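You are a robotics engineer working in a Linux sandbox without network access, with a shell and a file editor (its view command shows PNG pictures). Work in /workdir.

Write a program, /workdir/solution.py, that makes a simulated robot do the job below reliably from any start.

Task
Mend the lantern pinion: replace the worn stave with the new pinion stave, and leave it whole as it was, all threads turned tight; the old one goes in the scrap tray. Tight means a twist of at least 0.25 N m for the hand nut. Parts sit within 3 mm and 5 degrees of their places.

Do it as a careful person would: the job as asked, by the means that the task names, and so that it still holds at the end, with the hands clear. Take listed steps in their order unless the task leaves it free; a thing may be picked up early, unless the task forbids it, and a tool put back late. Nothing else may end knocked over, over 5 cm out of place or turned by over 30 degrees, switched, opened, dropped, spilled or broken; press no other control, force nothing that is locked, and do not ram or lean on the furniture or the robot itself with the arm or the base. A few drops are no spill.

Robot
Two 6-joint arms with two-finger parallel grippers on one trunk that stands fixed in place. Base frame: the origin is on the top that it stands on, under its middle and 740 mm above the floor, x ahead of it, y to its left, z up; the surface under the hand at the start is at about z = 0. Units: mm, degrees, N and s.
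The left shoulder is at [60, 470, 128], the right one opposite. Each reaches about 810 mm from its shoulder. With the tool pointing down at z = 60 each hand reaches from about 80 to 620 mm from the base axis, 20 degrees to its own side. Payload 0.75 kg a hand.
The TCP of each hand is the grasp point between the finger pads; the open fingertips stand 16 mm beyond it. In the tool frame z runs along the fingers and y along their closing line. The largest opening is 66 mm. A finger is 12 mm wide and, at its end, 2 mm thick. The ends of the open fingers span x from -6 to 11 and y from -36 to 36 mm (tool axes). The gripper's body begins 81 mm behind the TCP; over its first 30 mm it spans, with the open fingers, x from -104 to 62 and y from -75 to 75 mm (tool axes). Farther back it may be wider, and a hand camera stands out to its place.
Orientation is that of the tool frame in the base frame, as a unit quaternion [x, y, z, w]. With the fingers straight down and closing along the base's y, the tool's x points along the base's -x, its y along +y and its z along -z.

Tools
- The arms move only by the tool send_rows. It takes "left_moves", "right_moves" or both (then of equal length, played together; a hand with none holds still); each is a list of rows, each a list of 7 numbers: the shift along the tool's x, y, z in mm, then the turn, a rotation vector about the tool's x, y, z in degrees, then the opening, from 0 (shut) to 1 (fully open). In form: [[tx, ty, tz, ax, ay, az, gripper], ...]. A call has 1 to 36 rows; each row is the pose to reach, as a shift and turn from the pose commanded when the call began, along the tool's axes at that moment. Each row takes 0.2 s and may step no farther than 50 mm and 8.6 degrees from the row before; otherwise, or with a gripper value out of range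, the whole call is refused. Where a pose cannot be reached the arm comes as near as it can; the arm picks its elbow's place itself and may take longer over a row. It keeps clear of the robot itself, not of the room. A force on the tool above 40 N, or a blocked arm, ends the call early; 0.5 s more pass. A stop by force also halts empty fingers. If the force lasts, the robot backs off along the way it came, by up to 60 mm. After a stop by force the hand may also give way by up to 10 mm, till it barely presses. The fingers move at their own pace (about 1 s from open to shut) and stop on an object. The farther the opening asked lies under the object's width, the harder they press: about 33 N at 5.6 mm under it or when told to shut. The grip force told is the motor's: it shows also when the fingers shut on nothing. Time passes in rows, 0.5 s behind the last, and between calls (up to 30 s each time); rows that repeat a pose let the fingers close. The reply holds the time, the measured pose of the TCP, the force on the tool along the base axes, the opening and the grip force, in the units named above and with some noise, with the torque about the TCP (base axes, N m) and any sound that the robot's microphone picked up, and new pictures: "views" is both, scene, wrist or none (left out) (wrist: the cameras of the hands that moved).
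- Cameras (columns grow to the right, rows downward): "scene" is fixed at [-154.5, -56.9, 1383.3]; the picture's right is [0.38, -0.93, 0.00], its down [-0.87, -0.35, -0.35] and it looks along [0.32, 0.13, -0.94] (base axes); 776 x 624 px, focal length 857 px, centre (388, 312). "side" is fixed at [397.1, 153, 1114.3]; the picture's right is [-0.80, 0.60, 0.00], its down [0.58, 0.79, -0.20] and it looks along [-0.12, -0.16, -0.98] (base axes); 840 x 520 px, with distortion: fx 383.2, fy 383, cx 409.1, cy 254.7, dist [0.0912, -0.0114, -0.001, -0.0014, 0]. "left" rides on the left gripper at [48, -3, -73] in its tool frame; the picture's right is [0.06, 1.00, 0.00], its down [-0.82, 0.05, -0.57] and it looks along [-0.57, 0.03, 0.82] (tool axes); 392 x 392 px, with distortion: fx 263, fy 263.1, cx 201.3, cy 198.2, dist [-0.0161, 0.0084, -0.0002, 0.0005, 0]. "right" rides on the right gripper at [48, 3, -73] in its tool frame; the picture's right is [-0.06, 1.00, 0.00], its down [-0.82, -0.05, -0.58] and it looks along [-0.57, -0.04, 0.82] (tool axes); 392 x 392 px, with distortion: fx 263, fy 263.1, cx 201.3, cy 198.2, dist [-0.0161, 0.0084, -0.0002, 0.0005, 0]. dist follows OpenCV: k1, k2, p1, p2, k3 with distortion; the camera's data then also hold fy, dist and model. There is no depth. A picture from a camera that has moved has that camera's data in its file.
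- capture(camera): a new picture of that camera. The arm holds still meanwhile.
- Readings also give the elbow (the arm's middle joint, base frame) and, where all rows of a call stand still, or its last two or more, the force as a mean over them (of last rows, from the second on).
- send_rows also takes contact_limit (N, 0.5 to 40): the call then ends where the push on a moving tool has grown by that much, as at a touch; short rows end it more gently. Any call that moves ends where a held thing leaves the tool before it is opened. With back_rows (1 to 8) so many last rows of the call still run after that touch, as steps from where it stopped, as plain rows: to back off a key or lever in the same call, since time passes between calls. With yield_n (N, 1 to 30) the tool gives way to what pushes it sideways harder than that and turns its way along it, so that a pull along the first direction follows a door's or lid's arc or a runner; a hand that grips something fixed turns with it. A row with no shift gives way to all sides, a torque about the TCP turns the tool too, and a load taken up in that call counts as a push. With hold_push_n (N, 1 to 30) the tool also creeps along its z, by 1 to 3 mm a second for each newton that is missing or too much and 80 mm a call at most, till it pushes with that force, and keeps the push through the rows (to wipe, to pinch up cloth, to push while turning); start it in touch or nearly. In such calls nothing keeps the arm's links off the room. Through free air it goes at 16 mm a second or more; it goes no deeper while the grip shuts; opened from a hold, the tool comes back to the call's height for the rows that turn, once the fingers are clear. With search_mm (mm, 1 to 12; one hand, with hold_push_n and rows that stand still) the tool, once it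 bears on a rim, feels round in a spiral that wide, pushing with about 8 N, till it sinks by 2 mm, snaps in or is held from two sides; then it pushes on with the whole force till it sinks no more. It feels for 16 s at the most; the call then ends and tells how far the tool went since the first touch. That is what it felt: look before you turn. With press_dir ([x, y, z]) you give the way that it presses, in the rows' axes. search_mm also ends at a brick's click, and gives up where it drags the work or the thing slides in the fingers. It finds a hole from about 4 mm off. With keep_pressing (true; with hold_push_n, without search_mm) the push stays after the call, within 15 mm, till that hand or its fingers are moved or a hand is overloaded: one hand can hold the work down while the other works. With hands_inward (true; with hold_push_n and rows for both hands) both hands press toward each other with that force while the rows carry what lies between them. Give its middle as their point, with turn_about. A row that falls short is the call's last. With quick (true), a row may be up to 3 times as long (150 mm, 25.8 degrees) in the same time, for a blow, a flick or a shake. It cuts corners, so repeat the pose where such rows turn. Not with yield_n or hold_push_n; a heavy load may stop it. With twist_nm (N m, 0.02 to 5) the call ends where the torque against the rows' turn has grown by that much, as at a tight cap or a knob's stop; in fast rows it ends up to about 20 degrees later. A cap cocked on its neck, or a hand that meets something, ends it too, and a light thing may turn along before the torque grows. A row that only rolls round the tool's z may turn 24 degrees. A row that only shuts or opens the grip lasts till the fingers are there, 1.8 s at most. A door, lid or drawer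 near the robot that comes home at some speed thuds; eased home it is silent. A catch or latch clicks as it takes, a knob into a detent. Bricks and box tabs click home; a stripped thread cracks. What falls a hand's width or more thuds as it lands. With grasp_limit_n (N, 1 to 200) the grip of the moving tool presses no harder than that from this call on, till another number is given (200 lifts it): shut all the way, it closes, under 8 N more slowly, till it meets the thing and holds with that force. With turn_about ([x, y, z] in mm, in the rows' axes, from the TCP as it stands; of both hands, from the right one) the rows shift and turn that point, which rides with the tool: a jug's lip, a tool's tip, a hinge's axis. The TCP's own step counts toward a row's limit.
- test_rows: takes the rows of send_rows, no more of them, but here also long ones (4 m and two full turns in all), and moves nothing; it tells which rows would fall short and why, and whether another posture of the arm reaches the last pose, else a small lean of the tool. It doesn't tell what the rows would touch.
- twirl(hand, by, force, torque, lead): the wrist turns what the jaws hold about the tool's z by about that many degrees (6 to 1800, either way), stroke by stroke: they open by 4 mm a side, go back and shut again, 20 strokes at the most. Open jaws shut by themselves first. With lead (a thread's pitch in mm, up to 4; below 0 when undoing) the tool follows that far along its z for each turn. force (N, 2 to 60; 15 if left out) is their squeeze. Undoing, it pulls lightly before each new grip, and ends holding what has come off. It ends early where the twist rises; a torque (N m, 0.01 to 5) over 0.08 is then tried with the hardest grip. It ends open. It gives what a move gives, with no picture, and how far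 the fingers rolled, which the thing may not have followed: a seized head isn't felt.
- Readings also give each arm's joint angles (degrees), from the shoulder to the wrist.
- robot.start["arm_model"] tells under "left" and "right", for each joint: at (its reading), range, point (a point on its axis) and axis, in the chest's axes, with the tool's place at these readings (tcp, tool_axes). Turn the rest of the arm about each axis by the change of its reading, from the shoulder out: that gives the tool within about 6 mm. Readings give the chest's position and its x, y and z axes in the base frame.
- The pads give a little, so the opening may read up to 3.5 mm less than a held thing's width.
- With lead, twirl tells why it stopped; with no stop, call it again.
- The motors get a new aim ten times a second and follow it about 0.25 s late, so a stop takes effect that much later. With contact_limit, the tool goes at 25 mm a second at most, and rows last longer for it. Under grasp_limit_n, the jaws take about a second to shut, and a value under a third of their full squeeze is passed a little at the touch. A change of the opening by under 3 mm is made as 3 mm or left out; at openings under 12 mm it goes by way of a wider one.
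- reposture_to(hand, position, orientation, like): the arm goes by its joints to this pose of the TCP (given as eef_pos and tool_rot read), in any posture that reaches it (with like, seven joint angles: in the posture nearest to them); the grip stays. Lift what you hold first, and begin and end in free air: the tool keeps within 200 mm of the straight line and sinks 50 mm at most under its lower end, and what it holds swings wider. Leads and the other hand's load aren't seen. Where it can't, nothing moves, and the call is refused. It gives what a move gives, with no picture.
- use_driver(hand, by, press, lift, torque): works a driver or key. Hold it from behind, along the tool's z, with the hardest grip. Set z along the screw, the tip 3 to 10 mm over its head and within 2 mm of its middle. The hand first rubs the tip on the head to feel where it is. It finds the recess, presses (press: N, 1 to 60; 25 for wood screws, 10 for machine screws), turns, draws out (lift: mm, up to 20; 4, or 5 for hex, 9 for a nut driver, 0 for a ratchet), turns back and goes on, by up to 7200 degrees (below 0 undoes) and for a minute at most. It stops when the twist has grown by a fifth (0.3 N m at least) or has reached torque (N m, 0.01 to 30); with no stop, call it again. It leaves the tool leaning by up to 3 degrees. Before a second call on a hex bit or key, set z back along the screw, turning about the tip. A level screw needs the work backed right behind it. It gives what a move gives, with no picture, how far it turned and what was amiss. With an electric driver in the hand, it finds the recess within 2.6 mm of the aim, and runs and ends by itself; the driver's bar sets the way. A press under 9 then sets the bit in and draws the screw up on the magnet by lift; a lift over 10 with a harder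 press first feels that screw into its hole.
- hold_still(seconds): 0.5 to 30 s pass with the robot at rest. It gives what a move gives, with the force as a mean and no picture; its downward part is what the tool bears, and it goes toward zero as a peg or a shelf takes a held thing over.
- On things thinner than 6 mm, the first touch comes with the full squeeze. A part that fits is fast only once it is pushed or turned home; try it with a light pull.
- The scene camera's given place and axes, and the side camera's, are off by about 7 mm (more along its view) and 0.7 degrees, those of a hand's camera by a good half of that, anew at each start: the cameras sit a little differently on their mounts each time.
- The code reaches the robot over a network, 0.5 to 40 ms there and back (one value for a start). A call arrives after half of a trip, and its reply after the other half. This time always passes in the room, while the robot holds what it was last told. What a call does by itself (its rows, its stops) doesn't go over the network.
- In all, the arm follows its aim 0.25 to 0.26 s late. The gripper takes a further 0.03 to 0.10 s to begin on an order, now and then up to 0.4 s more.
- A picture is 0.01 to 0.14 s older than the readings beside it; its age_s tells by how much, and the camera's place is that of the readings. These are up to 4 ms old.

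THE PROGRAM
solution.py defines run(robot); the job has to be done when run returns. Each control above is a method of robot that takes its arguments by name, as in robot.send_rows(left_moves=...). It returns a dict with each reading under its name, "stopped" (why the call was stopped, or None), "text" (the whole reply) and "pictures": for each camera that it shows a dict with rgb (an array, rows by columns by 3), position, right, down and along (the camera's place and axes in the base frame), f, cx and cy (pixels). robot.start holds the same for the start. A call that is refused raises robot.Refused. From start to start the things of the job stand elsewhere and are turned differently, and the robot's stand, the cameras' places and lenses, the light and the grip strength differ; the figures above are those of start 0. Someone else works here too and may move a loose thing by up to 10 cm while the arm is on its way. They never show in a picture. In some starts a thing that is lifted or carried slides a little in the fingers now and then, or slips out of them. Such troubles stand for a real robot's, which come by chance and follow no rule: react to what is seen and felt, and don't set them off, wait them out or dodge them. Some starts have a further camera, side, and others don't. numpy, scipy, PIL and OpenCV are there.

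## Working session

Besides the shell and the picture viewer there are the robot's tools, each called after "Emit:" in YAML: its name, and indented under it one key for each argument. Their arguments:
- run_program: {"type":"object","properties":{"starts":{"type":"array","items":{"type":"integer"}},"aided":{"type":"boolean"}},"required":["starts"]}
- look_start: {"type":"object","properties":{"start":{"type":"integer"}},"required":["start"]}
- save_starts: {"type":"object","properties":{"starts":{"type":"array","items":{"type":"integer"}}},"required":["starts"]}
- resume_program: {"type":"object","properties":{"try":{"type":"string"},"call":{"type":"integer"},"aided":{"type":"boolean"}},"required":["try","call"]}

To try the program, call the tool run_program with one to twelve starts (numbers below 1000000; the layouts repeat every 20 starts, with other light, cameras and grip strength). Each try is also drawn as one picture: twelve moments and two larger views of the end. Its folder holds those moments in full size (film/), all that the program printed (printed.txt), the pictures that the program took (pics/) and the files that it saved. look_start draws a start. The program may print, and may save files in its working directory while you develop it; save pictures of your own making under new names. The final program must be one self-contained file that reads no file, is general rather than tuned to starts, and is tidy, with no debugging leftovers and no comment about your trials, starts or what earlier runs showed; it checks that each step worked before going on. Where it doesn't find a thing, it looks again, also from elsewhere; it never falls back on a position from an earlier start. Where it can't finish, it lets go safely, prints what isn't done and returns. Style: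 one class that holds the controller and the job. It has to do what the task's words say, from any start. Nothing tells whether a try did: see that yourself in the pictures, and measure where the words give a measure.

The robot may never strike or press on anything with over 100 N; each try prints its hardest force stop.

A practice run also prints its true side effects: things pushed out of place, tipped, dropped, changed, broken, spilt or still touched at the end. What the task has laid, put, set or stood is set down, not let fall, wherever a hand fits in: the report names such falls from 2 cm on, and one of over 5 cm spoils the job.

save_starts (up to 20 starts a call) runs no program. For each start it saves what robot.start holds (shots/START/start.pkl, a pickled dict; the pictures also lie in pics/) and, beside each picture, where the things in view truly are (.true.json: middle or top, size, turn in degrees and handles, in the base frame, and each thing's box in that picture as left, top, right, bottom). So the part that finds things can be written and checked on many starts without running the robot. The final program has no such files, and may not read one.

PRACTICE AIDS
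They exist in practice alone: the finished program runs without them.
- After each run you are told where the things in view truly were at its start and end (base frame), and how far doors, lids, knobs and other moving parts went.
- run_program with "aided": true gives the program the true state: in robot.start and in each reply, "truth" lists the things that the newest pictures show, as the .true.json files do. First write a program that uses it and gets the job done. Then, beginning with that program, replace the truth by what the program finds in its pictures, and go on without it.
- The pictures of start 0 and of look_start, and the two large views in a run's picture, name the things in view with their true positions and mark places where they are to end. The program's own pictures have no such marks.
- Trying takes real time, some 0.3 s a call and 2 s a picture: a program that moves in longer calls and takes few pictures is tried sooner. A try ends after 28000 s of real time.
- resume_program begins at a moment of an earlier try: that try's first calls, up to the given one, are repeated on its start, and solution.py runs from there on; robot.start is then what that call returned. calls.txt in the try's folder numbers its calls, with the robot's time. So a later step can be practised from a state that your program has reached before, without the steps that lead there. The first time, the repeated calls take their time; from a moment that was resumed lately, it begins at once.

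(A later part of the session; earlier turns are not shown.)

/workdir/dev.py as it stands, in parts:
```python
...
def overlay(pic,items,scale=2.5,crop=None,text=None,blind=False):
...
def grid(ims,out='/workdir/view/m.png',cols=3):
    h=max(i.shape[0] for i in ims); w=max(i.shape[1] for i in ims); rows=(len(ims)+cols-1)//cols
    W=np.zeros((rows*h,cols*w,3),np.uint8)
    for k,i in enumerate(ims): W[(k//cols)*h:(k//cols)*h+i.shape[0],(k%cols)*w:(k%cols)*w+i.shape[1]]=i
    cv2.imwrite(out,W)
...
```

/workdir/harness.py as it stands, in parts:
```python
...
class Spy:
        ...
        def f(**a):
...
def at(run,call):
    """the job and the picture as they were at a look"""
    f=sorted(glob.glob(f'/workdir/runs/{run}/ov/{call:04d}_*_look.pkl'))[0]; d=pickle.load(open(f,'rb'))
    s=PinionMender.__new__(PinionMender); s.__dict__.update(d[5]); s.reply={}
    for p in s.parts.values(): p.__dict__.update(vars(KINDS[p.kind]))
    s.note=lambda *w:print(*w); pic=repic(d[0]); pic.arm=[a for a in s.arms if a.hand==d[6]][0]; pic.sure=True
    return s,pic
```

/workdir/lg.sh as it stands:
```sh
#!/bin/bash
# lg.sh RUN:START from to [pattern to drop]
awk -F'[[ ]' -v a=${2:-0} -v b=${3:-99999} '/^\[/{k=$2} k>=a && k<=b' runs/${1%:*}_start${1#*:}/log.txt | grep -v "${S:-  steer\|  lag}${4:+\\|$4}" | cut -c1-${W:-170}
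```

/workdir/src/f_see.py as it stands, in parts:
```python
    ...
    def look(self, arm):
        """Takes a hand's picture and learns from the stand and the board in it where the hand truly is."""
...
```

```bash
cd /workdir && cat src/e_robot.py src/f_see.py
```

```text
# ---------------------------------------------------------------- the robot at its job

HOVER = 45.0
# The twist that is read, friction included, when the hand nut is safely tight, in N m.
TIGHT = 0.52
LEANS = (14, 18, 22, 26, 30, 35)
# About how far each joint stops short of its command.
FRICTION = np.radians([0.15, 0.75, 0.5, 0.3, 0.45, 0.3])


class PinionMender:
    def __init__(self, robot):
        self.robot = robot
        self.arms = [new_arm(robot.start, hand) for hand in ("left", "right")]
        self.take_in(robot.start)
        self.stand = self.board = self.main = self.socket = None
        self.touched = self.snapped = False
        self.parts, self.kept = {}, []

    def note(self, *words):  # DEV
        pass  # DEV

    def keep(self, name, pic, items):  # DEV
        pass  # DEV

    def other(self, arm):
        return self.arms[arm is self.arms[0]]

    # ------------------------------------------------------------ talking to the robot

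    def take_in(self, reply):
        self.reply = reply
        for arm in self.arms:
            if arm.hand + "_eef_pos" in reply:
                arm.q = read_angles(arm, reply)
                arm.width = reply[arm.hand + "_grip_width"]
                arm.force = np.array(reply[arm.hand + "_contact_force"], float)
                arm.moment = np.array(reply[arm.hand + "_moment"], float)

    def play(self, arm, rows, command, views="none", **options):
        """Plays rows that end at this command; tells why they were stopped, if they were."""
        moves = [[*map(float, row[:3]), *map(float, np.degrees(row[3:])), arm.opening / FULL_OPENING] for row in rows]
        try:
            reply = self.robot.send_rows(**{arm.hand + "_moves": moves}, views=views, **options)
        except self.robot.Refused as refusal:
            raise Trouble(f"a move was refused ({refusal})")
        self.take_in(reply)
        arm.command = chain(arm, arm.q)[0] if reply["stopped"] else command
        self.snapped |= "snap" in reply["text"]
        if arm.held and arm.width < arm.held.width / 2:
            part, arm.held = arm.held, None
            part.last = (self.tool(arm) @ part.in_hand)[:3, 3]
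            raise Trouble(f"the {part.name} has left the fingers")
        return reply["stopped"]

    def aim(self, arm):
        """The joint angles that are commanded."""
        q = angles_for(arm, arm.command, arm.q, truly=False)
        return arm.q if q is None else q

    def tool(self, arm):
        return true_pose(arm, arm.q)

    def send(self, arm, commands, views="none", **options):
        """Plays a list of commanded poses; tells why it was stopped, if it was."""
        for first in range(0, len(commands), 36):
            part = commands[first:first + 36]
            stopped = self.play(arm, [gap(arm.command, T) for T in part], part[-1],
                                views if first + 36 >= len(commands) else "none", **options)
            if stopped:
                return stopped
        return None

    def grip(self, arm, opening):
        arm.opening = float(opening)
        self.send(arm, [arm.command] * 2)

    def relax(self, arm):
        """Takes the push off whatever the hand bears on."""
        self.send(arm, [arm.command @ step(gap(arm.command, chain(arm, arm.q)[0]) * k / 3) for k in (1, 2, 3)])

    def roll(self, arm, degrees, pace=22.0, **options):
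        """Turns the tool about its own axis; tells why it was stopped, if it was."""
        n = int(np.ceil(abs(degrees) / pace))
        rows = [np.r_[NONE, UP * np.radians(degrees) * min(k / n, 1)] for k in range(1, min(n + 2, 37))]
        return self.play(arm, rows, arm.command @ step(rows[-1]), **options)

    # ------------------------------------------------------------ moving

    def move(self, arm, postures, pace):
        """Leads the joints through these postures, the tool at about pace mm for each row."""
        commands, here, last = [], self.aim(arm), arm.q
        for wanted in postures:
            lead = FRICTION * np.tanh((wanted - last) / (2 * FRICTION))
            ahead = wanted + lead
            poses = [chain(arm, here + s * (ahead - here))[0] for s in np.linspace(0, 1, 9)]
            steps = np.array([gap(A, B) for A, B in zip(poses, poses[1:])])
            longest, widest = np.linalg.norm(steps[:, :3], axis=1).max(), np.linalg.norm(steps[:, 3:], axis=1).max()
            n = int(np.ceil(8 * max(longest / pace, np.degrees(widest) / min(6.0, pace / 3.5), 0.1)))
            commands += [chain(arm, here + min(k / n, 1) * (ahead - here))[0] for k in range(1, n + 2)]
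            here, last = ahead, wanted
        stopped = self.send(arm, commands + commands[-1:])
        if stopped:
            raise Trouble(f"the {arm.hand} hand was stopped on its way ({stopped})")
        self.note("  lag", (self.tool(arm) - true_pose(arm, wanted))[:3, 3].round(1), np.degrees(arm.q - wanted).round(2), np.degrees(lead).round(2))  # DEV
        arm.command = arm.command @ step(0.7 * gap(arm.command, chain(arm, arm.q + lead)[0]))

    def travel(self, arm, goal, opening=None):
        """Takes the hand through free air to about this true pose."""
        if opening is not None:
            arm.opening = float(opening)
        self.move(arm, self.route(arm, goal), 18.0 if arm.held else 28.0)

    def tip(self, arm):
        """The point that is steered, in the tool's frame: the foot of what is held, else the pads."""
        return arm.held.in_hand[:3, 3] if arm.held else PAD

    def nudge(self, arm, shift, twist=NONE, **options):
        """Moves the command on by a shift, and a turn about the tip, that are given in true axes."""
        R, tip = self.tool(arm)[:3, :3], pose(self.tip(arm))
        return self.send(arm, [arm.command @ tip @ step(np.r_[shift @ R, twist @ R]) @ inv(tip)], **options)

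    def miss(self, arm, goal):
        tool, tip = self.tool(arm), self.tip(arm)
        return apply(goal, tip) - apply(tool, tip), rotvec(goal[:3, :3] @ tool[:3, :3].T)

    def steer(self, arm, goal, within=0.8, height=2.0, stride=3.0, push=22.0, until=None, guided=False):
        """Brings the tool to a true pose in small corrected steps, going down only while it is on line,
        unless it is guided. With until "above" or "below" it ends once it is past the goal's height that
        way. Tells whether it got there; it gives up after so many mm of push without progress."""
        stuck, last, tries = 0, None, 0
        for _ in range(80):
            shift, twist = self.miss(arm, goal)
            aside, askew = np.hypot(*shift[:2]), np.degrees(np.linalg.norm(twist))
            self.note("  steer", shift.round(1), np.degrees(twist).round(1), arm.force, np.degrees(arm.q - self.aim(arm)).round(2))  # DEV
            level = {None: abs(shift[2]) < height * (1 + 0.03 * tries), "below": shift[2] > 0, "above": shift[2] < 0}[until]
            tries += abs(shift[2]) < 2 * height
            slack = 1 + 0.04 * tries
            if level and (until or aside < within * slack and askew < 1.2 * slack):
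                return True
            if last is not None and last[1]:
                stuck = stuck + last[1] if abs(last[0] - shift[2]) < 0.25 else 0
            if stuck > push or stuck and np.linalg.norm(arm.force) > 35:
                return False
            least = stride if stuck > 2 else {None: 1.0, "below": 1.5, "above": stride}[until]
            rise = 0.0 if level else np.sign(shift[2]) * np.clip(0.45 * abs(shift[2]), least, stride)
            if aside > 2.5 * within and rise < 0 and not guided:
                rise = 0.0
            if guided:
                side = 0.7 * shift[:2] * max(0, 1 - 0.8 / (aside + 1e-6))
            else:
                side = np.where(np.abs(shift[:2]) > 0.4 * within, 0.7 * shift[:2], 0)
            twist = np.where(np.abs(twist) > np.radians(0.7), 0.5 * twist, 0)
            last = shift[2], abs(rise)
            if self.nudge(arm, np.r_[np.clip(side, -8, 8), rise], np.clip(twist, -0.06, 0.06)):
                return False
        return False

    def lift(self, arm, by, **options):
        """Goes straight up by at least so much; tells whether it got there."""
        return self.steer(arm, raised(self.tool(arm), by), until="above", guided=True, **options)
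    # ------------------------------------------------------------ seeing

    def resting(self, without=None):
        return [part for part in self.parts.values() if part.T is not None and part is not without]

    def scenery(self, board=True):
        """What stands where it was built, in the stand's frame; other things only hide it."""
        back = inv(self.stand)
        held = [placed(arm.held.shape, back @ self.tool(arm) @ arm.held.in_hand, False) for arm in self.arms if arm.held]
        return joined([STAND, placed(BOARD, back @ self.board, board), *held,
                       *[placed(part.shape, back @ part.T, part.mounted and part.landmark) for part in self.resting()]])

    def obstacles(self, without=None):
        """The solids of all things at rest."""
        return joined([placed(STAND, self.stand, False), placed(BOARD, self.board, False),
                       *[placed(part.shape, part.T, False) for part in self.resting(without)]]).solids

    def hand_solids(self, arm):
        return placed(hand_shape(arm.width), self.tool(arm), False).solids

    def seat(self, arm, pic):
        """Gives a hand's picture its true place."""
        tool = self.tool(arm)
        pic.eye, pic.arm, pic.solids = tool @ camera_seat(arm), arm, self.hand_solids(self.other(arm))
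        pic.blind[:] = 0
        blind_fingers(pic, tool, arm.width)

    def see_fingers(self, arm, data):
        """Learns from the fingers in a hand's picture how its camera is seated."""
        pic = picture(data)
        pic.eye = camera_seat(arm)
        doubt = adjoint(pic.eye) @ np.linalg.cholesky(arm.errors_cov[15:, 15:] + spread(0.3, 0.05) ** 2)
        found = search(pic, fingers(arm.width), np.eye(4), doubt, 36, scales=(0.88, 0.94, 1, 1.06, 1.12))
        self.note("fingers", arm.hand, found.good, found.seen)  # DEV
        if found.share > 0.7:
            arm.finger_sights.append(sight_of(found, np.eye(4), np.eye(4), pic.eye, None))
            calibrate(arm)

    def shift_stand(self, T):
        self.note("stand moved", gap(self.stand, T)[[0, 1, 5]] * [1, 1, 57.3])  # DEV
        for part in self.resting():
            if part.mounted:
                part.T = T @ inv(self.stand) @ part.T
        self.stand = T

    def pose_doubt(self, pic, T):
        """What the doubt of a hand's camera does to the pose T of a thing that it sees."""
        return adjoint(inv(T) @ self.tool(pic.arm)) @ camera_doubt(pic.arm, pic.arm.q)

    def follow_stand(self, pic):
        """Finds where the stand has got to, if a hand's picture shows enough of it."""
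        stand, doubt = self.scenery(board=False), self.pose_doubt(pic, self.stand)
        slide = spread(3, 1.5)[:, [0, 1, 5]]
        found = search(pic, stand, self.stand, np.c_[slide, doubt], 12)
        astray = found.seen >= 100 and found.share < 0.45
        if astray:
            poses = self.stand @ poses_of(around(115, 4), around(115, 4), 0, 0, 0, around(30, 5))
            found = hunt([pic], stand, poses, np.c_[slide, doubt], apart=6.0, blur=2.5)
            self.note("stand astray", found.good, found.seen)  # DEV
        if found.good >= 60 and found.share > 0.6:
            self.touched = astray
            if astray or np.linalg.norm(found.moved[:3]) > 0.35:
                self.shift_stand(found.start @ step(slide @ found.moved[:3]))
            if astray:
                raise Trouble("the stand has been moved")

    def look(self, arm):
        """Takes a hand's picture and learns from the stand and the board in it where the hand truly is."""
        self.send(arm, [arm.command], views="wrist")
        pic, tool = picture(self.reply["pictures"][arm.hand]), self.tool(arm)
        self.seat(arm, pic)
        if len(arm.sights) >= 4:
            found = fit([pic], self.scenery(board=False), self.stand, self.pose_doubt(pic, self.stand))
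            if self.touched or found.seen >= 100 and found.share < 0.45:
                self.follow_stand(pic)
        doubt = self.pose_doubt(pic, self.stand)
        if arm.sights:
            found = search(pic, self.scenery(), self.stand, doubt, 15 if len(arm.sights) < 4 else 6)
        else:
            found = search(pic, self.scenery(), self.stand, doubt, 54, rolls=(-5, 0, 5), scales=(0.92, 1, 1.08))
        pic.sure = found.good >= 40 and found.share > 0.6 and not self.touched
        if pic.sure:
            arm.sights.append(sight_of(found, self.stand, tool, pic.eye, arm.q))
            calibrate(arm)
            self.seat(arm, pic)
        self.note("look", arm.hand, found.good, found.seen, "moved", gap(tool, self.tool(arm))[:3].round(2), "strain", round(np.linalg.norm(found.moved), 1))  # DEV
        self.keep("look", pic, [(self.scenery(), self.stand)])  # DEV
        return pic

    def see_part(self, pics, part, rises=0):
        """Sharpens the pose of a part that should rest about where it is thought to, or higher by one of
        the rises; tells whether it does."""
        level = pose(part.T[:3, 3])
        rest, lying = pose(NONE, part.T[:3, :3]), tilt_of(part.T) > 45
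        spins = around(30, 6) if part.period == 60 else around(12, 4) if lying else 0
        shifts = 0 if part.mounted else around(8, 2)
        doubt = adjoint(inv(rest)) @ spread([0.4, 0.4, 1.5] if part.mounted else [2, 2, 0.2], [0.3, 0.3, 4])
        if not pics[-1].sure or not part.mounted:
            doubt = np.c_[doubt, self.pose_doubt(pics[-1], part.T)]
        found = hunt(pics, part.shape, level @ poses_of(shifts, shifts, rises, 0, 0, spins) @ rest, doubt, self.obstacles(part))
        self.note("part", part.name, found.good, found.seen, gap(part.T, found.T)[:3].round(1), np.degrees(gap(part.T, found.T)[3:]).round(1), found.T[:3, 3].round(1))  # DEV
        for pic in pics:  # DEV
            self.keep("part", pic, [(part.shape, found.T, self.obstacles(part))])  # DEV
        if found.good < 12 or found.share < 0.55:
            return False
        place = np.r_[part.T[:2, 3], found.T[2, 3]] if part.mounted else found.T[:3, 3]
        part.T = upright(*place, yaw_of(found.T @ inv(rest)) if part.period or lying else 0) @ rest
        return True

    def confirm(self, pics, part, rises=0):
        """Like see_part, but a part that isn't there counts as lost."""
        if not self.see_part(pics, part, rises):
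            part.last, part.T = part.T[:3, 3], None
            raise Trouble(f"the {part.name} isn't where it was")

    def ground(self, places):
        """The points of the highest surface over these level places."""
        on_board = (np.abs(apply(inv(self.board), np.c_[places, np.zeros(len(places))])[:, :2] - [54.3, 0]) < [174, 468]).all(1)
        points = np.c_[places, BOARD_TOP * on_board]
        for solid in self.obstacles():
            top = apply(solid[0], UP * solid[2])[2]
            over = distances(solid, np.c_[places, np.full(len(places), top - 1)]) < 0
            points[over, 2] = np.maximum(points[over, 2], top)
        return points

    def seats(self, part):
        """The poses that a part can have in the pinion and in the holders."""
        if part.kind in STACK:
            heights = np.arange(part.seat, SHAFT_TOP + 1, 1.5)
            return [(self.stand @ poses_of(0, 0, heights, 0, 0, np.arange(0, part.period or 1, 6)), True)]
        if part.kind == "stave":
            sockets = [] if self.socket is None else [(self.stand @ poses_of(*self.socket, 0, 0, 0), True)]
            return sockets + [(self.board @ np.array([pose(hole) for hole in HOLDER_HOLES]), False)]
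        return []

    def spy(self, pic, part):
        """Looks for a part all over a hand's picture; tells whether it is there."""
        places = self.ground(pic.eye[:2, 3] + lattice(around(420, 4), around(420, 4)))
        pixels = project(pic, apply(inv(pic.eye), places + UP * 8))
        places = places[shows(pic, pixels, 8) & ~hidden(self.obstacles(), pic.eye[:3, 3], places + UP * 8, 2.0)
                        & (np.linalg.norm(places - pic.eye[:3, 3], axis=1) < 480)]
        lying = products(np.array([pose(place) for place in places]), rests(part))
        for poses, mounted in [*self.seats(part), (lying, False)]:
            doubt = spread(2.5, 4.0) if poses is lying else spread(1.0, 1.0)
            found = hunt([pic], part.shape, poses, doubt, self.obstacles(), keep=8, apart=6.0, blur=2.2)
            self.note("spy", part.name, mounted, found.good, found.seen, found.T[:3, 2:].T.round(1))  # DEV
            self.keep("spy", pic, [(part.shape, found.T, self.obstacles())])  # DEV
            if found.good >= 16 and found.share > 0.7:
                part.mounted, part.T = mounted, found.start
                if poses is lying:
                    spin = rotvec(found.T[:3, :3] @ found.start[:3, :3].T)[2]
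                    part.T = upright(0, 0, 0, spin) @ part.T
                    part.T[:3, 3] += middle_of(part, found.T) - middle_of(part, part.T)
                self.note("found", part.name, mounted, part.T[:3, 2:].T.round(1))  # DEV
                return True
        return False

    def look_both(self, arm):
        return [self.look(self.other(arm)), self.look(arm)]

    def see_held(self, arm, both=False):
        """Measures how a part lies in the fingers, with the hand's own camera and perhaps the other's."""
        part = arm.held
        pics = self.look_both(arm) if both else [self.look(arm)]
        pads = self.tool(arm) @ pose(PAD)
        grasp = pose(-PAD) @ part.in_hand
        doubt = np.c_[adjoint(inv(grasp)) @ spread([1.2, 0.5, 1.2], [1, 2, 1]), spread(0, 3)[:, 5]]
        slips = poses_of(around(8, 2), 0, around(8, 2), 0, around(15, 3), 0)
        spins = poses_of(0, 0, 0, 0, 0, around(part.period / 2.5, 4))
        stayed = fit(pics, part.shape, pads @ grasp, doubt, self.obstacles())
        slid = hunt(pics, part.shape, products(pads @ slips @ grasp, spins), doubt, self.obstacles())
        found = slid if merit(slid) > merit(stayed) + 4 + 0.08 * stayed.seen else stayed
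        self.note("held", part.name, (stayed.good, stayed.seen), (slid.good, slid.seen), found is slid, gap(pads @ grasp, found.T)[:3].round(1), np.degrees(gap(pads @ grasp, found.T)[3:]).round(1), "at", found.T[:3, 3].round(1), round(tilt_of(found.T), 1), round(np.degrees(yaw_of(found.T)), 1))  # DEV
        for pic in pics:  # DEV
            self.keep("held", pic, [(part.shape, found.T, self.obstacles())])  # DEV
        if found.good >= 12 and found.share > 0.5:
            part.in_hand = inv(self.tool(arm)) @ found.T
```

```bash
cd /workdir && cat src/g_plan.py src/h_handle.py
```

```text
    # ------------------------------------------------------------ planning

    def surroundings(self, arm, without=None):
        """All that a hand must keep clear of."""
        other = self.other(arm)
        held = placed(other.held.shape, self.tool(other) @ other.held.in_hand, False).solids if other.held else []
        feet = [(pose(each.points[0] * [1, 1, 0]), 0, 190, 95, None) for each in self.arms]
        return TABLE + feet + placed(BEYOND, self.board).solids + self.obstacles(without) + self.hand_solids(other) + held

    def body(self, arm, width):
        """Points all over a hand and what it holds."""
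        if arm.held:
            return np.vstack([hand_points(arm.width), apply(arm.held.in_hand, skin(arm.held.shape))])
        return hand_points(width)

    def route(self, arm, goal):
        """Postures that lead to a true pose of the tool: the shortest way that has room enough."""
        solids, body = self.surroundings(arm), self.body(arm, max(arm.width, arm.opening))
        ends = self.tool(arm), goal
        nodes = [arm.q, posture(arm, goal)]
        if nodes[1] is None:
            raise Trouble(f"the {arm.hand} hand can't reach {np.round(goal[:3, 3])}")
        stops = [[0], [1]]
        for T, near in zip(ends, stops):
            shifts = [UP * 50, UP * 110, *(60 * spokes(8) + UP * 25), -70 * T[:3, 2]]
            for stop in [pose(shift) @ T for shift in shifts] + [perch(arm, heading(arm, T[:3, 3]))]:
                if ease(arm, stop) > 3:
                    near.append(len(nodes))
                    nodes.append(posture(arm, stop))
        places = [model(arm, q)[0][:3, 3] for q in nodes]
        rooms = [clearance(solids, apply(T, body)) for T in ends]

        def length(a, b):
            return np.linalg.norm(places[a] - places[b]) + 60 * np.abs(nodes[a] - nodes[b]).max() + 15 * (a != b)

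        @functools.cache
        def lack(a, b):
            most = 0.0
            for s in np.linspace(0, 1, int(length(a, b) / 18) + 2)[1:]:
                T = model(arm, nodes[a] + s * (nodes[b] - nodes[a]))[0]
                wanted = min(22, *(room - 2 + 0.3 * np.linalg.norm(T[:3, 3] - end[:3, 3]) for room, end in zip(rooms, ends)))
                most = max(most, wanted - clearance(solids, apply(T, body), 25.0))
            return most

        best, least = None, np.inf
        for far, a, b in sorted((length(0, a) + length(a, b) + length(b, 1), a, b) for a in stops[0] for b in stops[1]):
            if far < least and far + 40 * max(lack(0, a), lack(b, 1)) < least:
                cost = far + 40 * max(lack(0, a), lack(b, 1), lack(a, b))
                if cost < least:
                    best, least = (a, b), cost
        a, b = best
        self.note("route", arm.hand, goal[:3, 3].round(), best, np.round([lack(0, a), lack(a, b), lack(b, 1)], 1), np.round(rooms))  # DEV
        if max(lack(0, a), lack(a, b), lack(b, 1)) > 14:
            raise Trouble(f"the {arm.hand} hand finds no free way")
        return [nodes[k] for k in (a, b) if k > 1] + [nodes[1]]

    def choose(self, arm, options, body, lifts, without=None, enough=8.0):
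        """Of the options, each a cost and a true pose of the tool, the one that best joins low cost with
        room for the body and ease for the joints, also when it is lifted by each of the lifts."""
        solids, best, least = self.surroundings(arm, without), None, np.inf
        for cost, goal in sorted(options, key=lambda option: option[0]):
            if cost >= least:
                break
            room = min(clearance(solids, apply(goal, body) + UP * lift, enough) for lift in lifts)
            if room > 1.5 and cost + enough - room < least:
                margin = min(ease(arm, raised(goal, lift)) for lift in (lifts[0], lifts[-1]))
                total = cost + enough - room + max(0, 28 - margin) / 4
                if margin > 4 and total < least:
                    best, least = goal, total
                    about = cost, room, margin  # DEV
        if best is None:
            raise Trouble(f"the {arm.hand} hand finds no room")
        self.note("chosen", arm.hand, best[:3, 3].round(), "yaw", round(np.degrees(facing(best))), "lean", round(lean_of(best)), "cost room ease", np.round(about, 1))  # DEV
        return best

    def plan_grip(self, arm, part, T, leans, rise):
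        """The best grip on a part at T that lets it be lifted by rise, as the tool's pose in the part's frame.
        The first of the leans is liked best."""
        point = apply(T, UP * part.grip)
        options = []
        for yaw in yaw_of(T) + np.radians(part.squares):
            aside = abs(np.degrees(wrap(yaw - heading(arm, point))))
            options += [(aside / 20 + abs(lean - leans[0]) / 8, tool_at(point, yaw, np.radians(lean))) for lean in leans if aside < 110]
        return inv(T) @ self.choose(arm, options, hand_points(part.opening), (0, 15, rise), part)

    def free_spot(self, arm, part, in_hand, kept=()):
        """A free place on the board where the hand can set down a part that it holds like this."""
        solids, wide = self.obstacles() + list(kept), girth(part.shape)
        turned = -facing(inv(in_hand))
        options = []
        for spot in apply(self.board, lattice(np.arange(wide - 105, 215 - wide, 10), around(460 - wide, 10), BOARD_TOP)):
            reach = np.hypot(*(spot - arm.points[0])[:2])
            room = clearance(solids, spot[None] + UP * 10, wide + 35) - wide if 220 < reach < 560 else 0
            if room > 14:
                cost = np.linalg.norm(spot - self.stand[:3, 3]) / 60 + max(0, reach - 440, 300 - reach) / 30 - room / 5
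                options.append((cost, upright(*spot, heading(arm, spot) + turned) @ inv(in_hand)))
        return self.choose(arm, options, hand_points(part.opening), (9, 25, HOVER + 10), enough=12.0) @ in_hand

    def watch(self, arm, point, busy=None):
        """Posts a hand where its camera sees the point from the side, clear of the other hand at busy."""
        solids = self.obstacles()
        ring = point + 7 * spokes(6)
        options = []
        for aside in (0, -15, 15, -30, 30, -45, 45):
            yaw = heading(arm, point) + np.radians(aside)
            for distance in (185, 210):
                goal = tool_at([*(point[:2] - distance * np.array([np.cos(yaw), np.sin(yaw)])), 150], yaw, np.radians(40))
                blocked = hidden(solids, (goal @ camera_seat(arm))[:3, 3], ring, -1.0).mean()
                options.append((abs(aside) / 20 + distance / 25 + 6 * blocked, goal))
        self.travel(arm, self.choose(arm, options, hand_points(FULL_OPENING), (0,), enough=25.0), FULL_OPENING)
        return self.look(arm)
    # ------------------------------------------------------------ handling

    def reach_for(self, arm, part, grip, hover=HOVER):
        """Brings the open fingers round a part; grip is the tool's pose in the part's frame."""
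        self.travel(arm, raised(part.T @ grip, hover), part.opening)
        for rise, within, height in ((min(part.height - part.grip + 13, hover), 1.5, 3.5), (0, 0.8, 1.5)):
            self.confirm([self.look(arm)], part)
            there = self.steer(arm, raised(part.T @ grip, rise), within, height, stride=4.0)
            if not there and np.linalg.norm(self.miss(arm, raised(part.T @ grip, rise))[0]) > 3:
                raise Trouble(f"the fingers don't get round the {part.name}")

    def shut_on(self, arm, part):
        self.grip(arm, 0)
        self.touched |= part.mounted
        if not part.width - 3 < arm.width < part.width + 7:
            self.grip(arm, part.opening)
            raise Trouble(f"the fingers missed the {part.name}")
        part.in_hand = inv(self.tool(arm)) @ part.T
        part.in_hand[1, 3] -= apply(part.in_hand, UP * part.grip)[1]
        part.T, arm.held = None, part

    def let_go(self, arm, T):
        """Opens the fingers on a part that then rests at T, and lifts them clear of it."""
        self.relax(arm)
        part, arm.held = arm.held, None
        part.T = T
        self.grip(arm, part.opening)
        self.lift(arm, part.height - part.grip + 20, stride=5.0)

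    def take(self, arm, part, grip, rise):
        """Grips a part and draws it straight up by rise."""
        self.reach_for(arm, part, grip)
        T = part.T
        self.shut_on(arm, part)
        if not self.lift(arm, rise, push=36.0):
            self.let_go(arm, T)
            raise Trouble(f"the {part.name} doesn't come up")
        self.touched |= part.mounted
        part.mounted = False

    def lay_down(self, arm):
        part = arm.held
        self.see_held(arm)
        spot = self.free_spot(arm, part, part.in_hand, self.kept if part.kind != "disc" else ())
        self.travel(arm, raised(spot, 32) @ inv(part.in_hand))
        self.see_held(arm)
        self.steer(arm, spot @ inv(part.in_hand), within=3.0, until="below", push=8.0, stride=4.0)
        T = self.tool(arm) @ part.in_hand
        if T[2, 3] > BOARD_TOP + 8:
            raise Trouble(f"something is in the way of the {part.name}")
        self.let_go(arm, upright(*T[:2, 3], BOARD_TOP, yaw_of(T)))
        self.confirm([self.look(arm)], part)

    def insert(self, arm, place, mouths, depth, push=12.0):
        """Puts what the hand holds on its place in the stand's frame and down to the depth. It has to find
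        its way in at each of the heights in mouths."""
        part = arm.held

        def seated(z, yaw):
            return self.stand @ upright(*place[:2], z, yaw)

        def goal(z):
            return seated(z, yaw) @ inv(part.in_hand)

        self.see_held(arm)
        options = []
        for yaw in np.radians(np.arange(0, 360, 60 if part.kind == "disc" else 10)):
            aside = abs(np.degrees(wrap(facing(goal(depth)) - heading(arm, self.stand[:3, 3]))))
            options += [(aside / 20, goal(depth))] * int(aside < 110)
        best = self.choose(arm, options, hand_points(part.opening), (0, 15, mouths[0] + 18 - depth))
        yaw = yaw_of(inv(self.stand) @ best @ part.in_hand)
        self.watch(self.other(arm), seated(mouths[0] + 10, 0)[:3, 3])
        self.travel(arm, goal(mouths[0] + 22))
        self.see_held(arm, both=True)
        for mouth in mouths:
            guided = mouth != mouths[0]
            for _ in range(5):
                self.steer(arm, goal(mouth + 7), 1.0, 2.5, guided=guided)
                self.see_held(arm, both=True)
                self.steer(arm, goal(mouth + 3), 0.5, 1.8, guided=guided)
                self.touched = True
                if self.steer(arm, goal(mouth - 6), stride=2.0, until="below", push=push, guided=guided):
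                    break
                self.note("blocked", self.miss(arm, goal(mouth))[0].round(1))  # DEV
                self.see_held(arm, both=True)
            else:
                self.lift(arm, mouths[0] - mouth + 15)
                raise Trouble(f"the {part.name} doesn't go in")
        self.steer(arm, goal(depth - 0.5), until="below", push=push, guided=True)
        if part.kind == "cap":
            self.press_home(arm)
        self.note("inserted", self.miss(arm, goal(depth))[0].round(1), arm.force)  # DEV
        part.mounted = True
        self.let_go(arm, seated(depth, yaw))
        self.touched = True
        self.check_seat(arm, part, depth)

    def press_home(self, arm):
        """Pushes straight down till the push fit snaps, or as hard as the arm may."""
        start = self.tool(arm)
        for _ in range(24):
            if self.snapped or np.linalg.norm(arm.force) > 35:
                break
            shift = self.miss(arm, start)[0][:2]
            if self.nudge(arm, np.r_[0.7 * shift * (np.hypot(*shift) > 0.8), -2.5]):
                break

    def check_seat(self, arm, part, depth):
        """Measures how high a part sits in the pinion; it has to be down at the depth."""
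        part.T[2, 3], landmark, part.landmark = depth, part.landmark, False
        seen = self.see_part(self.look_both(arm), part, np.arange(-1.5, part.mouth - depth + 3, 1.5))
        part.landmark = landmark
        if not seen or part.T[2, 3] > depth + 1.6:
            raise Trouble(f"the {part.name} doesn't sit in its place")
        part.T[2, 3] = depth

    # ------------------------------------------------------------ the hand nut

    def over_nut(self, arm, nut, yaw, rise=0.0):
        """The tool upright round the nut, with the nut's axis as its own."""
        return tool_at(nut.T[:3, 3] + UP * (nut.grip + rise), yaw) @ pose(PAD * [1, 0, 0])

    def come_to_nut(self, arm, nut):
        yaw = heading(arm, nut.T[:3, 3])
        self.reach_for(arm, nut, inv(nut.T) @ self.over_nut(arm, nut, yaw), hover=26.0)

    def wind_back(self, arm, nut, sense):
        """Rolls the open hand back for a stroke (sense 1 tightens), looks at the nut and shuts on its flats."""
        self.grip(arm, nut.opening)
        middle = heading(arm, nut.T[:3, 3])
        yaw = middle + sense * np.radians(132)
        yaw += wrap(yaw_of(nut.T) - yaw, np.radians(60))
        self.roll(arm, np.degrees(wrap(facing(self.tool(arm)) - middle) - (yaw - middle)))
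        self.confirm(self.look_both(arm), nut, around(3, 1))
        yaw += wrap(yaw_of(nut.T) - yaw, np.radians(60))
        self.steer(arm, self.over_nut(arm, nut, yaw), height=2.0)
        self.grip(arm, 0)
        self.touched = True
        if not nut.width - 3 < arm.width < nut.width + 7:
            raise Trouble("the fingers missed the hand nut")
        return np.degrees(sense * wrap(facing(self.tool(arm)) - middle)) + 160

    def stroke(self, arm, nut, degrees, pace, **options):
        """Turns the gripped nut; tells why it was stopped, if it was."""
        before = arm.q[5]
        stopped = self.roll(arm, degrees, pace, **options)
        turned = np.sign(degrees) * abs(arm.q[5] - before)
        height = np.clip(nut.T[2, 3] - PITCH * turned / (2 * np.pi), nut.seat, THREAD_TOP)
        nut.T = upright(*nut.T[:2, 3], height, yaw_of(nut.T) - turned)
        self.note("stroke", round(np.degrees(turned), 1), "z", round(height, 2), "w", arm.width, "M", arm.moment, arm.force)  # DEV
        return stopped

    def twist(self, arm):
        """The torque with which the hand turns about its own axis, in N m."""
        return -arm.moment @ chain(arm, arm.q)[0][:3, 2]

    def screw_down(self, arm, nut):
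        self.come_to_nut(arm, nut)
        for _ in range(16):
            room = self.wind_back(arm, nut, 1)
            if nut.T[2, 3] > THREAD_TOP - 1.5:
                self.nudge(arm, -4 * UP)
            free = np.clip((nut.T[2, 3] - nut.seat - 1.5) / PITCH * 360, 0, room)
            if free > 20:
                self.stroke(arm, nut, free, 22.0)
                room -= free
            while room > 55:
                turn = min(room - 40, 100)
                room -= turn
                if self.stroke(arm, nut, turn, 3.0, twist_nm=0.12) or self.twist(arm) > 0.3:
                    for _ in range(20):
                        self.stroke(arm, nut, 1.5, 1.5)
                        room -= 1.5
                        if self.twist(arm) > TIGHT:
                            self.relax(arm)
                            self.grip(arm, nut.opening)
                            self.lift(arm, 18, stride=4.0)
                            self.check_seat(arm, nut, nut.seat)
                            return
        self.grip(arm, nut.opening)
        self.lift(arm, 18, stride=4.0)
        raise Trouble("the hand nut doesn't come tight")

    def unscrew(self, arm, nut):
        self.come_to_nut(arm, nut)
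        for _ in range(14):
            room = self.wind_back(arm, nut, -1)
            last = nut.T[2, 3] > THREAD_TOP - 0.6
            self.stroke(arm, nut, -12, 2.0)
            self.stroke(arm, nut, 12 - room, 22.0)
            if last:
                break
        self.grip(arm, nut.opening)
        self.lift(arm, 18, stride=4.0)
        if not last:
            raise Trouble("the hand nut doesn't come up its thread")
```

```bash
cd /workdir && cat src/i_job.py; cat solution.py; cat ov.py
```

```text
    # ------------------------------------------------------------ finding

    def locate(self):
        """Finds the pinion with the fixed cameras, else with those of the hands."""
        pictures = self.robot.start["pictures"]
        fixed = [name for name in pictures if name not in ("left", "right")]
        for yaw in (None, 0, 35, 70):
            if yaw is not None:
                for arm in self.arms:
                    inward = -np.sign(arm.points[0, 1]) * np.radians(yaw)
                    self.move(arm, [posture(arm, perch(arm, inward))], 28.0)
                    if yaw == 70:
                        break
                pictures = {name: self.robot.capture(camera=name)["pictures"][name] for name in pictures}
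            found = [find_pinion(picture(pictures[name]), spread([6, 6, 12], 0.6)) for name in fixed]
            if yaw is not None and not any(found):
                found = [find_pinion(picture(pictures[arm.hand]), spread(6, 4)) for arm in self.arms]
            if any(found):
                places, variances = zip(*filter(None, found))
                moves = [gap(places[0], T) for T in places]
                return places[0] @ step(np.average(moves, 0, 1 / np.array(variances)))
        raise Trouble("the pinion is nowhere to be seen")

    def furnish(self, stand):
        """Sets out the parts of a pinion whose stand has this pose."""
        self.stand = self.board = stand
        for name, kind in zip(("thread cap", "hand nut", "washer", "top disc"), STACK):
            self.parts[name] = new_part(name, kind, stand @ pose(UP * KINDS[kind].seat), True, kind == "disc")
        for k, socket in enumerate(SOCKETS):
            self.parts[f"stave {k + 1}"] = new_part(f"stave {k + 1}", "stave", stand @ pose(socket), True, True)
        for name, kind, end in (("new stave", "stave", -1), ("scrap tray", "tray", 1)):
            self.parts[name] = new_part(name, kind, None)
            self.parts[name].last = apply(stand, [0, 250 * end, 0])
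        self.main = self.nearest(stand[:3, 3])

    def nearest(self, point):
        return min(self.arms, key=lambda arm: np.linalg.norm(arm.points[0, :2] - point[:2]))

    def park(self, arm):
        self.travel(arm, perch(arm, 0.0))

    def view(self, arm, point, back, z, lean):
        """Looks toward a point from so far back, at the height z."""
        yaw = heading(arm, point)
        goal = tool_at([*(point[:2] - back * np.array([np.cos(yaw), np.sin(yaw)])), z], yaw, np.radians(lean))
        if clearance(self.hand_solids(self.other(arm)), apply(goal, hand_points(FULL_OPENING))) < 25:
            self.park(self.other(arm))
        self.travel(arm, goal, None if arm.held else FULL_OPENING)
        return self.look(arm)

    def learn_arms(self):
        for arm in (self.other(self.main), self.main):
            if not arm.finger_sights:
                self.see_fingers(arm, self.robot.start["pictures"][arm.hand])
            for back, z, lean in ((170, 260, 12), (110, 270, 22), (200, 220, 22), (185, 150, 40)):
                self.view(arm, self.stand[:3, 3], back, z, lean)
            if len(arm.sights) < 3:
                raise Trouble(f"the {arm.hand} hand's camera doesn't find the pinion")

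    def find(self, part):
        """Looks for a part all over the board, beginning where it was last."""
        points = apply(self.board, lattice([-30, 130], [-330, -110, 110, 330], 0))
        for point in [part.last, *sorted(points, key=lambda point: np.linalg.norm(point - part.last))]:
            for arm in sorted(self.arms, key=lambda arm: arm is not self.nearest(point)):
                reach = np.linalg.norm(arm.points[0, :2] - point[:2])
                if reach < 680 and self.spy(self.view(arm, point, min(140, reach - 190), 250, 8 if reach > 330 else -10), part):
                    return
        raise Trouble(f"the {part.name} is nowhere to be seen")

    def lost(self):
        return [part for part in self.parts.values() if part.T is None and not any(arm.held is part for arm in self.arms)]

    # ------------------------------------------------------------ the job

    def keep_room(self):
        """Few places on the board are wide enough for the top disc, so one is kept free for it."""
        disc = self.parts["top disc"]
        spot = self.free_spot(self.main, disc, inv(tool_at(UP * disc.grip, 0, np.radians(LEANS[0]))))
        self.kept = placed(disc.shape, spot).solids

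    def remove(self, name):
        """Takes a part off the shaft and sets it down on the board."""
        arm, part = self.main, self.parts[name]
        if part.T is not None and part.mounted:
            if part.kind == "nut":
                self.unscrew(arm, part)
            rise = SHAFT_TOP + 12 - part.T[2, 3]
            self.take(arm, part, self.plan_grip(arm, part, part.T, LEANS, max(rise, HOVER)), rise)
        if arm.held:
            self.lay_down(arm)

    def find_worn(self):
        """The worn stave is much darker than the others."""
        staves = [part for part in self.resting() if part.kind == "stave" and part.mounted]
        shades = []
        for arm in self.arms:
            pic = self.view(arm, self.stand[:3, 3], 130, 240, 20)
            row = []
            for stave in staves:
                front = unit((pic.eye[:3, 3] - stave.T[:3, 3]) * [1, 1, 0])
                points = stave.T[:3, 3] + np.vstack([8.5 * front + np.outer([58, 62, 66, 70], UP), 6 * front + np.outer([77, 80, 83], UP)])
                pixels = project(pic, apply(inv(pic.eye), points))
                seen = shows(pic, pixels) & ~hidden(self.obstacles(stave), pic.eye[:3, 3], points, 1.0)
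                row.append(np.median(sample(pic, pixels[seen])[:, 0]) if seen.sum() > 1 else np.nan)
            shades.append(np.array(row) / np.nanmedian(row))
        shades = np.ma.masked_invalid(shades).mean(0).filled(1.0)
        self.note("shades", shades)  # DEV
        if shades.min() > 0.7 * np.sort(shades)[1]:
            raise Trouble("the worn stave can't be told from the others")
        worn = staves[shades.argmin()]
        self.socket = (inv(self.stand) @ worn.T)[:3, 3]
        self.parts["worn stave"] = self.parts.pop(worn.name)
        worn.name, worn.landmark = "worn stave", False

    def in_tray(self, part):
        at = apply(inv(self.parts["scrap tray"].T), middle_of(part, part.T))
        return bool((np.abs(at) < [52, 72, 30]).all())

    def scrap(self):
        """Draws the worn stave and lays it in the tray."""
        worn, tray = self.parts["worn stave"], self.parts["scrap tray"]
        arm = self.nearest(tray.T[:3, 3])
        if not arm.held:
            if self.in_tray(worn):
                return
            self.view(self.other(arm), self.stand[:3, 3], 230, 220, 25)
            self.take(arm, worn, self.plan_grip(arm, worn, worn.T, (45, 50, 40, 55, 35, 30), HOVER), 24)
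        self.see_held(arm)
        self.confirm([self.view(arm, tray.T[:3, 3], 20, 230, 0)], tray)
        options = []
        for yaw in yaw_of(tray.T) + np.radians(np.arange(0, 360, 15)):
            for lean in range(-50, 1, 5):
                tool = tool_at(NONE, yaw, np.radians(lean))
                points = apply(tool @ worn.in_hand, skin(worn.shape))
                middle = middle_of(worn, tool @ worn.in_hand)
                tool = pose([*tray.T[:2, 3], BOARD_TOP] - np.r_[middle[:2], points[:, 2].min() - TRAY_FLOOR]) @ tool
                options.append(((middle[2] - points[:, 2].min()) / 3 + 3 * abs(np.cos(yaw - yaw_of(tray.T))), tool))
        goal = self.choose(arm, options, hand_points(worn.opening), (0, 25, 60))
        self.travel(arm, raised(goal, 55))
        self.look(arm)
        self.steer(arm, goal, within=3.0, until="below", push=8.0, stride=5.0)
        T = self.tool(arm) @ worn.in_hand
        self.note("scrap", T[:3, 3].round(1), tilt_of(T))  # DEV
        worn.last = middle_of(worn, T)
        self.let_go(arm, None)
        self.find(worn)
        if not self.in_tray(worn):
            raise Trouble("the worn stave isn't in the tray")

    def mount(self, name):
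        """Picks a part up and puts it in the pinion."""
        part = self.parts[name]
        place = self.socket if part.kind == "stave" else NONE
        mouths = [part.mouth] + [TENON_TOP] * (part.kind == "disc")
        depth = THREAD_TOP if part.kind == "nut" else part.seat
        arm = next((arm for arm in self.arms if arm.held is part), None)
        if arm is None:
            if part.mounted and part.T[2, 3] < depth + 1.6:
                return
            arm = self.nearest(part.T[:3, 3]) if part.kind == "stave" else self.main
            if part.T[2, 2] < 0.9:
                raise Trouble(f"the {part.name} has fallen over")
            seat = self.stand @ upright(*place[:2], depth)
            lean = lean_of(self.plan_grip(arm, part, seat, LEANS, mouths[0] + 18 - depth))
            rise = mouths[0] + 12 - part.T[2, 3] if part.mounted else 22
            self.take(arm, part, self.plan_grip(arm, part, part.T, (lean,), HOVER), rise)
        self.snapped = False
        self.insert(arm, place, mouths, depth)
        if part.kind == "cap" and not self.snapped:
            part.T[2, 3] += 2
            raise Trouble("the thread cap hasn't snapped on")

    def attempt(self, action, *arguments):
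        """Does a step; where that goes wrong, looks for what is lost and tries again."""
        for left in reversed(range(5)):
            try:
                for part in self.lost():
                    self.find(part)
                return action(*arguments)
            except Trouble as trouble:
                print(f"Trouble: {trouble}")
                self.trouble(trouble)  # DEV
                if not left:
                    raise
            for arm in self.arms:
                if not arm.held and arm.opening == 0:
                    self.relax(arm)
                    self.grip(arm, min(FULL_OPENING, arm.width + 20))

    def steps(self):
        return [("learning where the hands are", self.learn_arms), ("making room", self.keep_room),
                *[(f"taking off the {name}", self.remove, name) for name in ("thread cap", "hand nut", "washer", "top disc")],
                ("finding the worn stave", self.find_worn), ("scrapping the worn stave", self.scrap),
                *[(f"putting in the {name}", self.mount, name) for name in ("new stave", "top disc", "washer", "hand nut")],
                ("tightening the hand nut", lambda: self.screw_down(self.main, self.parts["hand nut"])),
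                ("putting on the thread cap", self.mount, "thread cap")]

    def mend(self, first=0):
        steps = self.steps()[first:]
        try:
            if self.stand is None:
                self.furnish(self.locate())
                self.learn_arms()
                steps.pop(0)
            while steps:
                self.attempt(*steps[0][1:])
                steps.pop(0)
                self.mark(len(self.steps()) - len(steps))  # DEV
            print("The pinion is mended.")
        except Trouble as trouble:
            print(f"Stopped, as {trouble}. Not done: {'; '.join(step[0] for step in steps)}.")
        for arm in self.arms:
            try:
                if arm.held:
                    self.lay_down(arm)
                self.park(arm)
            except Trouble as trouble:
                print(f"The {arm.hand} hand isn't clear, as {trouble}.")


def run(robot):
    PinionMender(robot).mend()
import sys; sys.path.insert(0,'/workdir')
from harness import *
def run(robot):
    Dev(robot).go()
import sys,glob,cv2,numpy as np
from dev import grid
r,s=sys.argv[1].split(':'); fs=sorted(glob.glob(f'/workdir/runs/{r}_start{s}/ov/*.jpg'))
sel=sys.argv[2]; cols=int(sys.argv[3]) if len(sys.argv)>3 else 3; sc=float(sys.argv[4]) if len(sys.argv)>4 else 0.66
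if ':' in sel: a,b=sel.split(':'); fs=[f for f in fs if int(a)<=int(f.split('/')[-1][:4])<=int(b)]
else: fs=[f for k in sel.split(',') for f in fs if f.split('/')[-1].startswith(f'{int(k):04d}_')]
if len(sys.argv)>5: fs=[f for f in fs if any(k in f for k in sys.argv[5].split(','))]
print([f.split('/')[-1] for f in fs]); grid([cv2.resize(cv2.imread(f),None,fx=sc,fy=sc,interpolation=cv2.INTER_AREA) for f in fs],cols=cols)
```

```bash
cd /workdir && W=200 ./lg.sh 020:10 375 440; echo; W=200 ./lg.sh 020:13 505 530
```

```text
[388 485s] look left 190 214 moved [0.04 0.08 0.05] strain 0.7
[388 485s] held worn stave (33, 46) (33, 46) False [ 0.6  0.5 -0.1] [ 0.3  0.4 -0. ] at [ 256.9 -117.5   86.2] 0.4 0.1
      true [255.0, -111.0, 130.0] yaw -90.0 tilt 0
[388 485s] route left [250. 188. 240.] (2, 9) [ 0.4 14.9  0. ] [14. 40.]
[388 485s] TROUBLE the left hand finds no free way
[388 485s] MARK t1 call 388
[389 490s] look left 200 221 moved [-0.15 -0.1  -0.06] strain 0.5
[389 490s] held worn stave (28, 46) (29, 46) False [ 0.1 -0.  -0.1] [0.  0.3 0. ] at [ 257.  -117.9   88.3] 0.5 0.2
      true [255.0, -111.0, 132.0] yaw -90.0 tilt 0
[389 490s] route left [250. 188. 240.] (2, 14) [ 1.2 13.2  0. ] [16. 40.]
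[391 501s] look left 34 35 moved [0. 0. 0.] strain 0.8
[391 501s] part scrap tray 72 96 [ 2.1 -1.9 -3.2] [-0.   0.2  0.1] [262.  171.8   6.9]
      true [260.0, 180.0, 28.0] yaw -90.0 tilt 0
[391 501s] chosen left [270. 202.  41.] yaw 75 lean -35 cost room ease [ 5.2  8.  30.5]
[391 501s] route left [270. 202.  96.] (0, 1) [0. 0. 0.] [40. 40.]
[393 510s] look left 6 6 moved [0. 0. 0.] strain 1.0
[407 520s] scrap [249.8 131.1  21.7] 81.0075283914084
[419 529s] route left [183. 287. 260.] (0, 1) [0. 0. 0.] [33. 40.]
[421 536s] look left 433 501 moved [-0.05 -0.16 -0.14] strain 0.9
[421 536s] spy worn stave True 20 37 [[   0.     0.     1. ]
 [ 255.8 -118.2   61.3]]
[421 536s] spy worn stave False 35 43 [[   0.     0.     1. ]
 [ 301.4 -301.7   11.9]]
[421 536s] found worn stave False [[   0.     0.     1. ]
 [ 301.4 -301.7   12. ]]
      true [257.0, 179.0, 25.0] yaw -14.0 tilt 90
[421 536s] TROUBLE the worn stave isn't in the tray
[421 536s] MARK t2 call 421
[421 536s] route right [ 169. -294.  230.] (0, 1) [0. 0. 0.] [40. 40.]
[423 539s] look right 500 539 moved [ 0.19  0.04 -0.02] strain 0.9
[423 539s] TROUBLE the left hand finds no room
[423 539s] MARK t3 call 423
[423 539s] route right [ 169. -294.  230.] (0, 1) [0. 0. 0.] [40. 40.]
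[425 543s] look right 497 538 moved [0.05 0.03 0.02] strain 0.5
[425 543s] TROUBLE the left hand finds no room
[425 543s] MARK t4 call 425
[425 543s] route right [ 169. -294.  230.] (0, 1) [0. 0. 0.] [40. 40.]
[427 547s] look right 492 537 moved [ 0.05 -0.01  0.01] strain 0.6
[427 547s] TROUBLE the left hand finds no room
[427 547s] MARK t5 call 427
[427 547s] route left [351. 470. 330.] (0, 1) [0. 0. 0.] [40. 40.]
[428 552s] route right [ 351. -470.  330.] (0, 1) [0. 0. 0.] [40. 40.]

[509 631s] inserted [-0.9 -2.   0.3] [ -4.3 -13.2   4.8]
[521 640s] look left 476 548 moved [-0.06  0.12  0.02] strain 0.6
[522 642s] look right 307 328 moved [ 0.02 -0.04 -0.17] strain 0.7
[522 642s] part new stave 91 105 [-0.   0.5  0.3] [-0.1 -0.   0. ] [249.4  38.   61.3]
      true [253.0, 43.0, 104.0] yaw -75.0 tilt 0
[522 642s] MARK 9 call 522
[522 642s] TROUBLE the left hand finds no room
[522 642s] MARK t1 call 522
[522 642s] TROUBLE the left hand finds no room
[522 642s] MARK t2 call 522
[522 642s] TROUBLE the left hand finds no room
[522 642s] MARK t3 call 522
[522 642s] TROUBLE the left hand finds no room
[522 642s] MARK t4 call 522
[522 642s] TROUBLE the left hand finds no room
[522 642s] MARK t5 call 522
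[522 642s] route left [351. 470. 330.] (5, 1) [0. 0. 0.] [40. 40.]
[523 648s] route right [ 351. -470.  330.] (0, 1) [0. 0. 0.] [18. 40.]
```

```bash
cd /workdir && grep -n "^\[42[01]\]" runs/020_start10/truth.txt | cut -c1-900; python3 ov.py 020:10 419:422 4 0.5; cat runs/020_start10/printed.txt | tail -20
```

```text
58:[421] pinion stave [300.0, -295.0, 55.0] -90.0 0; pinion stave [290.0, -132.0, 104.0] -90.0 0; pinion stave [325.0, -111.0, 104.0] -90.0 0; pinion stave [325.0, -70.0, 104.0] -90.0 0; pinion stave [290.0, -50.0, 104.0] -90.0 0; pinion stave [254.0, -70.0, 104.0] -93.0 0; top disc [444.0, -176.0, 29.0] -121.0 0; thick washer [468.0, -358.0, 16.0] -143.0 0; hand nut [222.0, -224.0, 21.0] 175.0 0; thread cap [457.0, -288.0, 22.0] -133.0 0; worn stave [257.0, 179.0, 25.0] -14.0 90; scrap tray [260.0, 180.0, 28.0] -90.0 0; pinion stand [290.0, -91.0, 109.0] -90.0 0; pinion repair board [345.0, -90.0, 12.0] -90.0 0
['0421_103_look.jpg', '0421_104_spy.jpg', '0421_105_spy.jpg']
Trouble: the left hand finds no free way
  at call 388
Trouble: the worn stave isn't in the tray
  at call 421
Trouble: the left hand finds no room
  at call 423
Trouble: the left hand finds no room
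  at call 425
Trouble: the left hand finds no room
  at call 427
Stopped, as the left hand finds no room. Not done: scrapping the worn stave; putting in the new stave; putting in the top disc; putting in the washer; putting in the hand nut; tightening the hand nut; putting on the thread cap.
```

View /workdir/view/m.png

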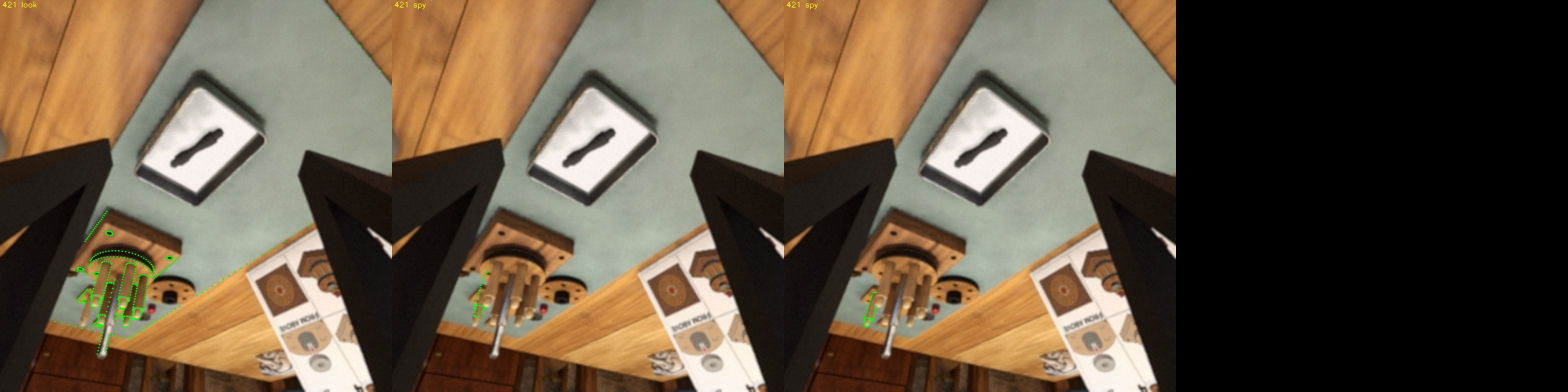

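```bash
cd /workdir && ls runs/020_start10/ov | sed -n '88,106p' | tr '\n' ' '; python3 - <<'E'
from harness import *
import glob
ims=[]
for run,call,crop in (('020_start10',421,(150,110,250,190)),):
    s,pic=at(run,call); ims.append(overlay(pic,[],8,crop))
fs=sorted(glob.glob('runs/020_start2/ov/*look.pkl'))
print([f.split('/')[-1][:4] for f in fs][40:75])
for run,call in (('020_start10',388),('020_start10',393)):
    s,pic=at(run,call); ims.append(overlay(pic,[],2))
grid(ims)
E
```

```text
0122_044_look.pkl 0122_045_part.jpg 0122_045_part.pkl 0122_046_part.jpg 0122_046_part.pkl 0128_047_look.jpg 0128_047_look.pkl 0129_048_look.jpg 0129_048_look.pkl 0129_049_part.jpg 0129_049_part.pkl 0129_050_part.jpg 0129_050_part.pkl 0138_051_look.jpg 0138_051_look.pkl 0139_052_look.jpg 0139_052_look.pkl 0139_053_part.jpg 0139_053_part.pkl ['0252', '0254', '0276', '0278', '0283', '0321', '0323', '0350', '0352', '0354', '0356', '0358', '0362', '0392', '0394', '0396', '0424', '0426', '0432', '0458', '0460', '0462', '0463', '0471', '0472', '0505', '0506', '0508', '0515', '0542', '0544', '0546', '0547', '0550', '0551']
```

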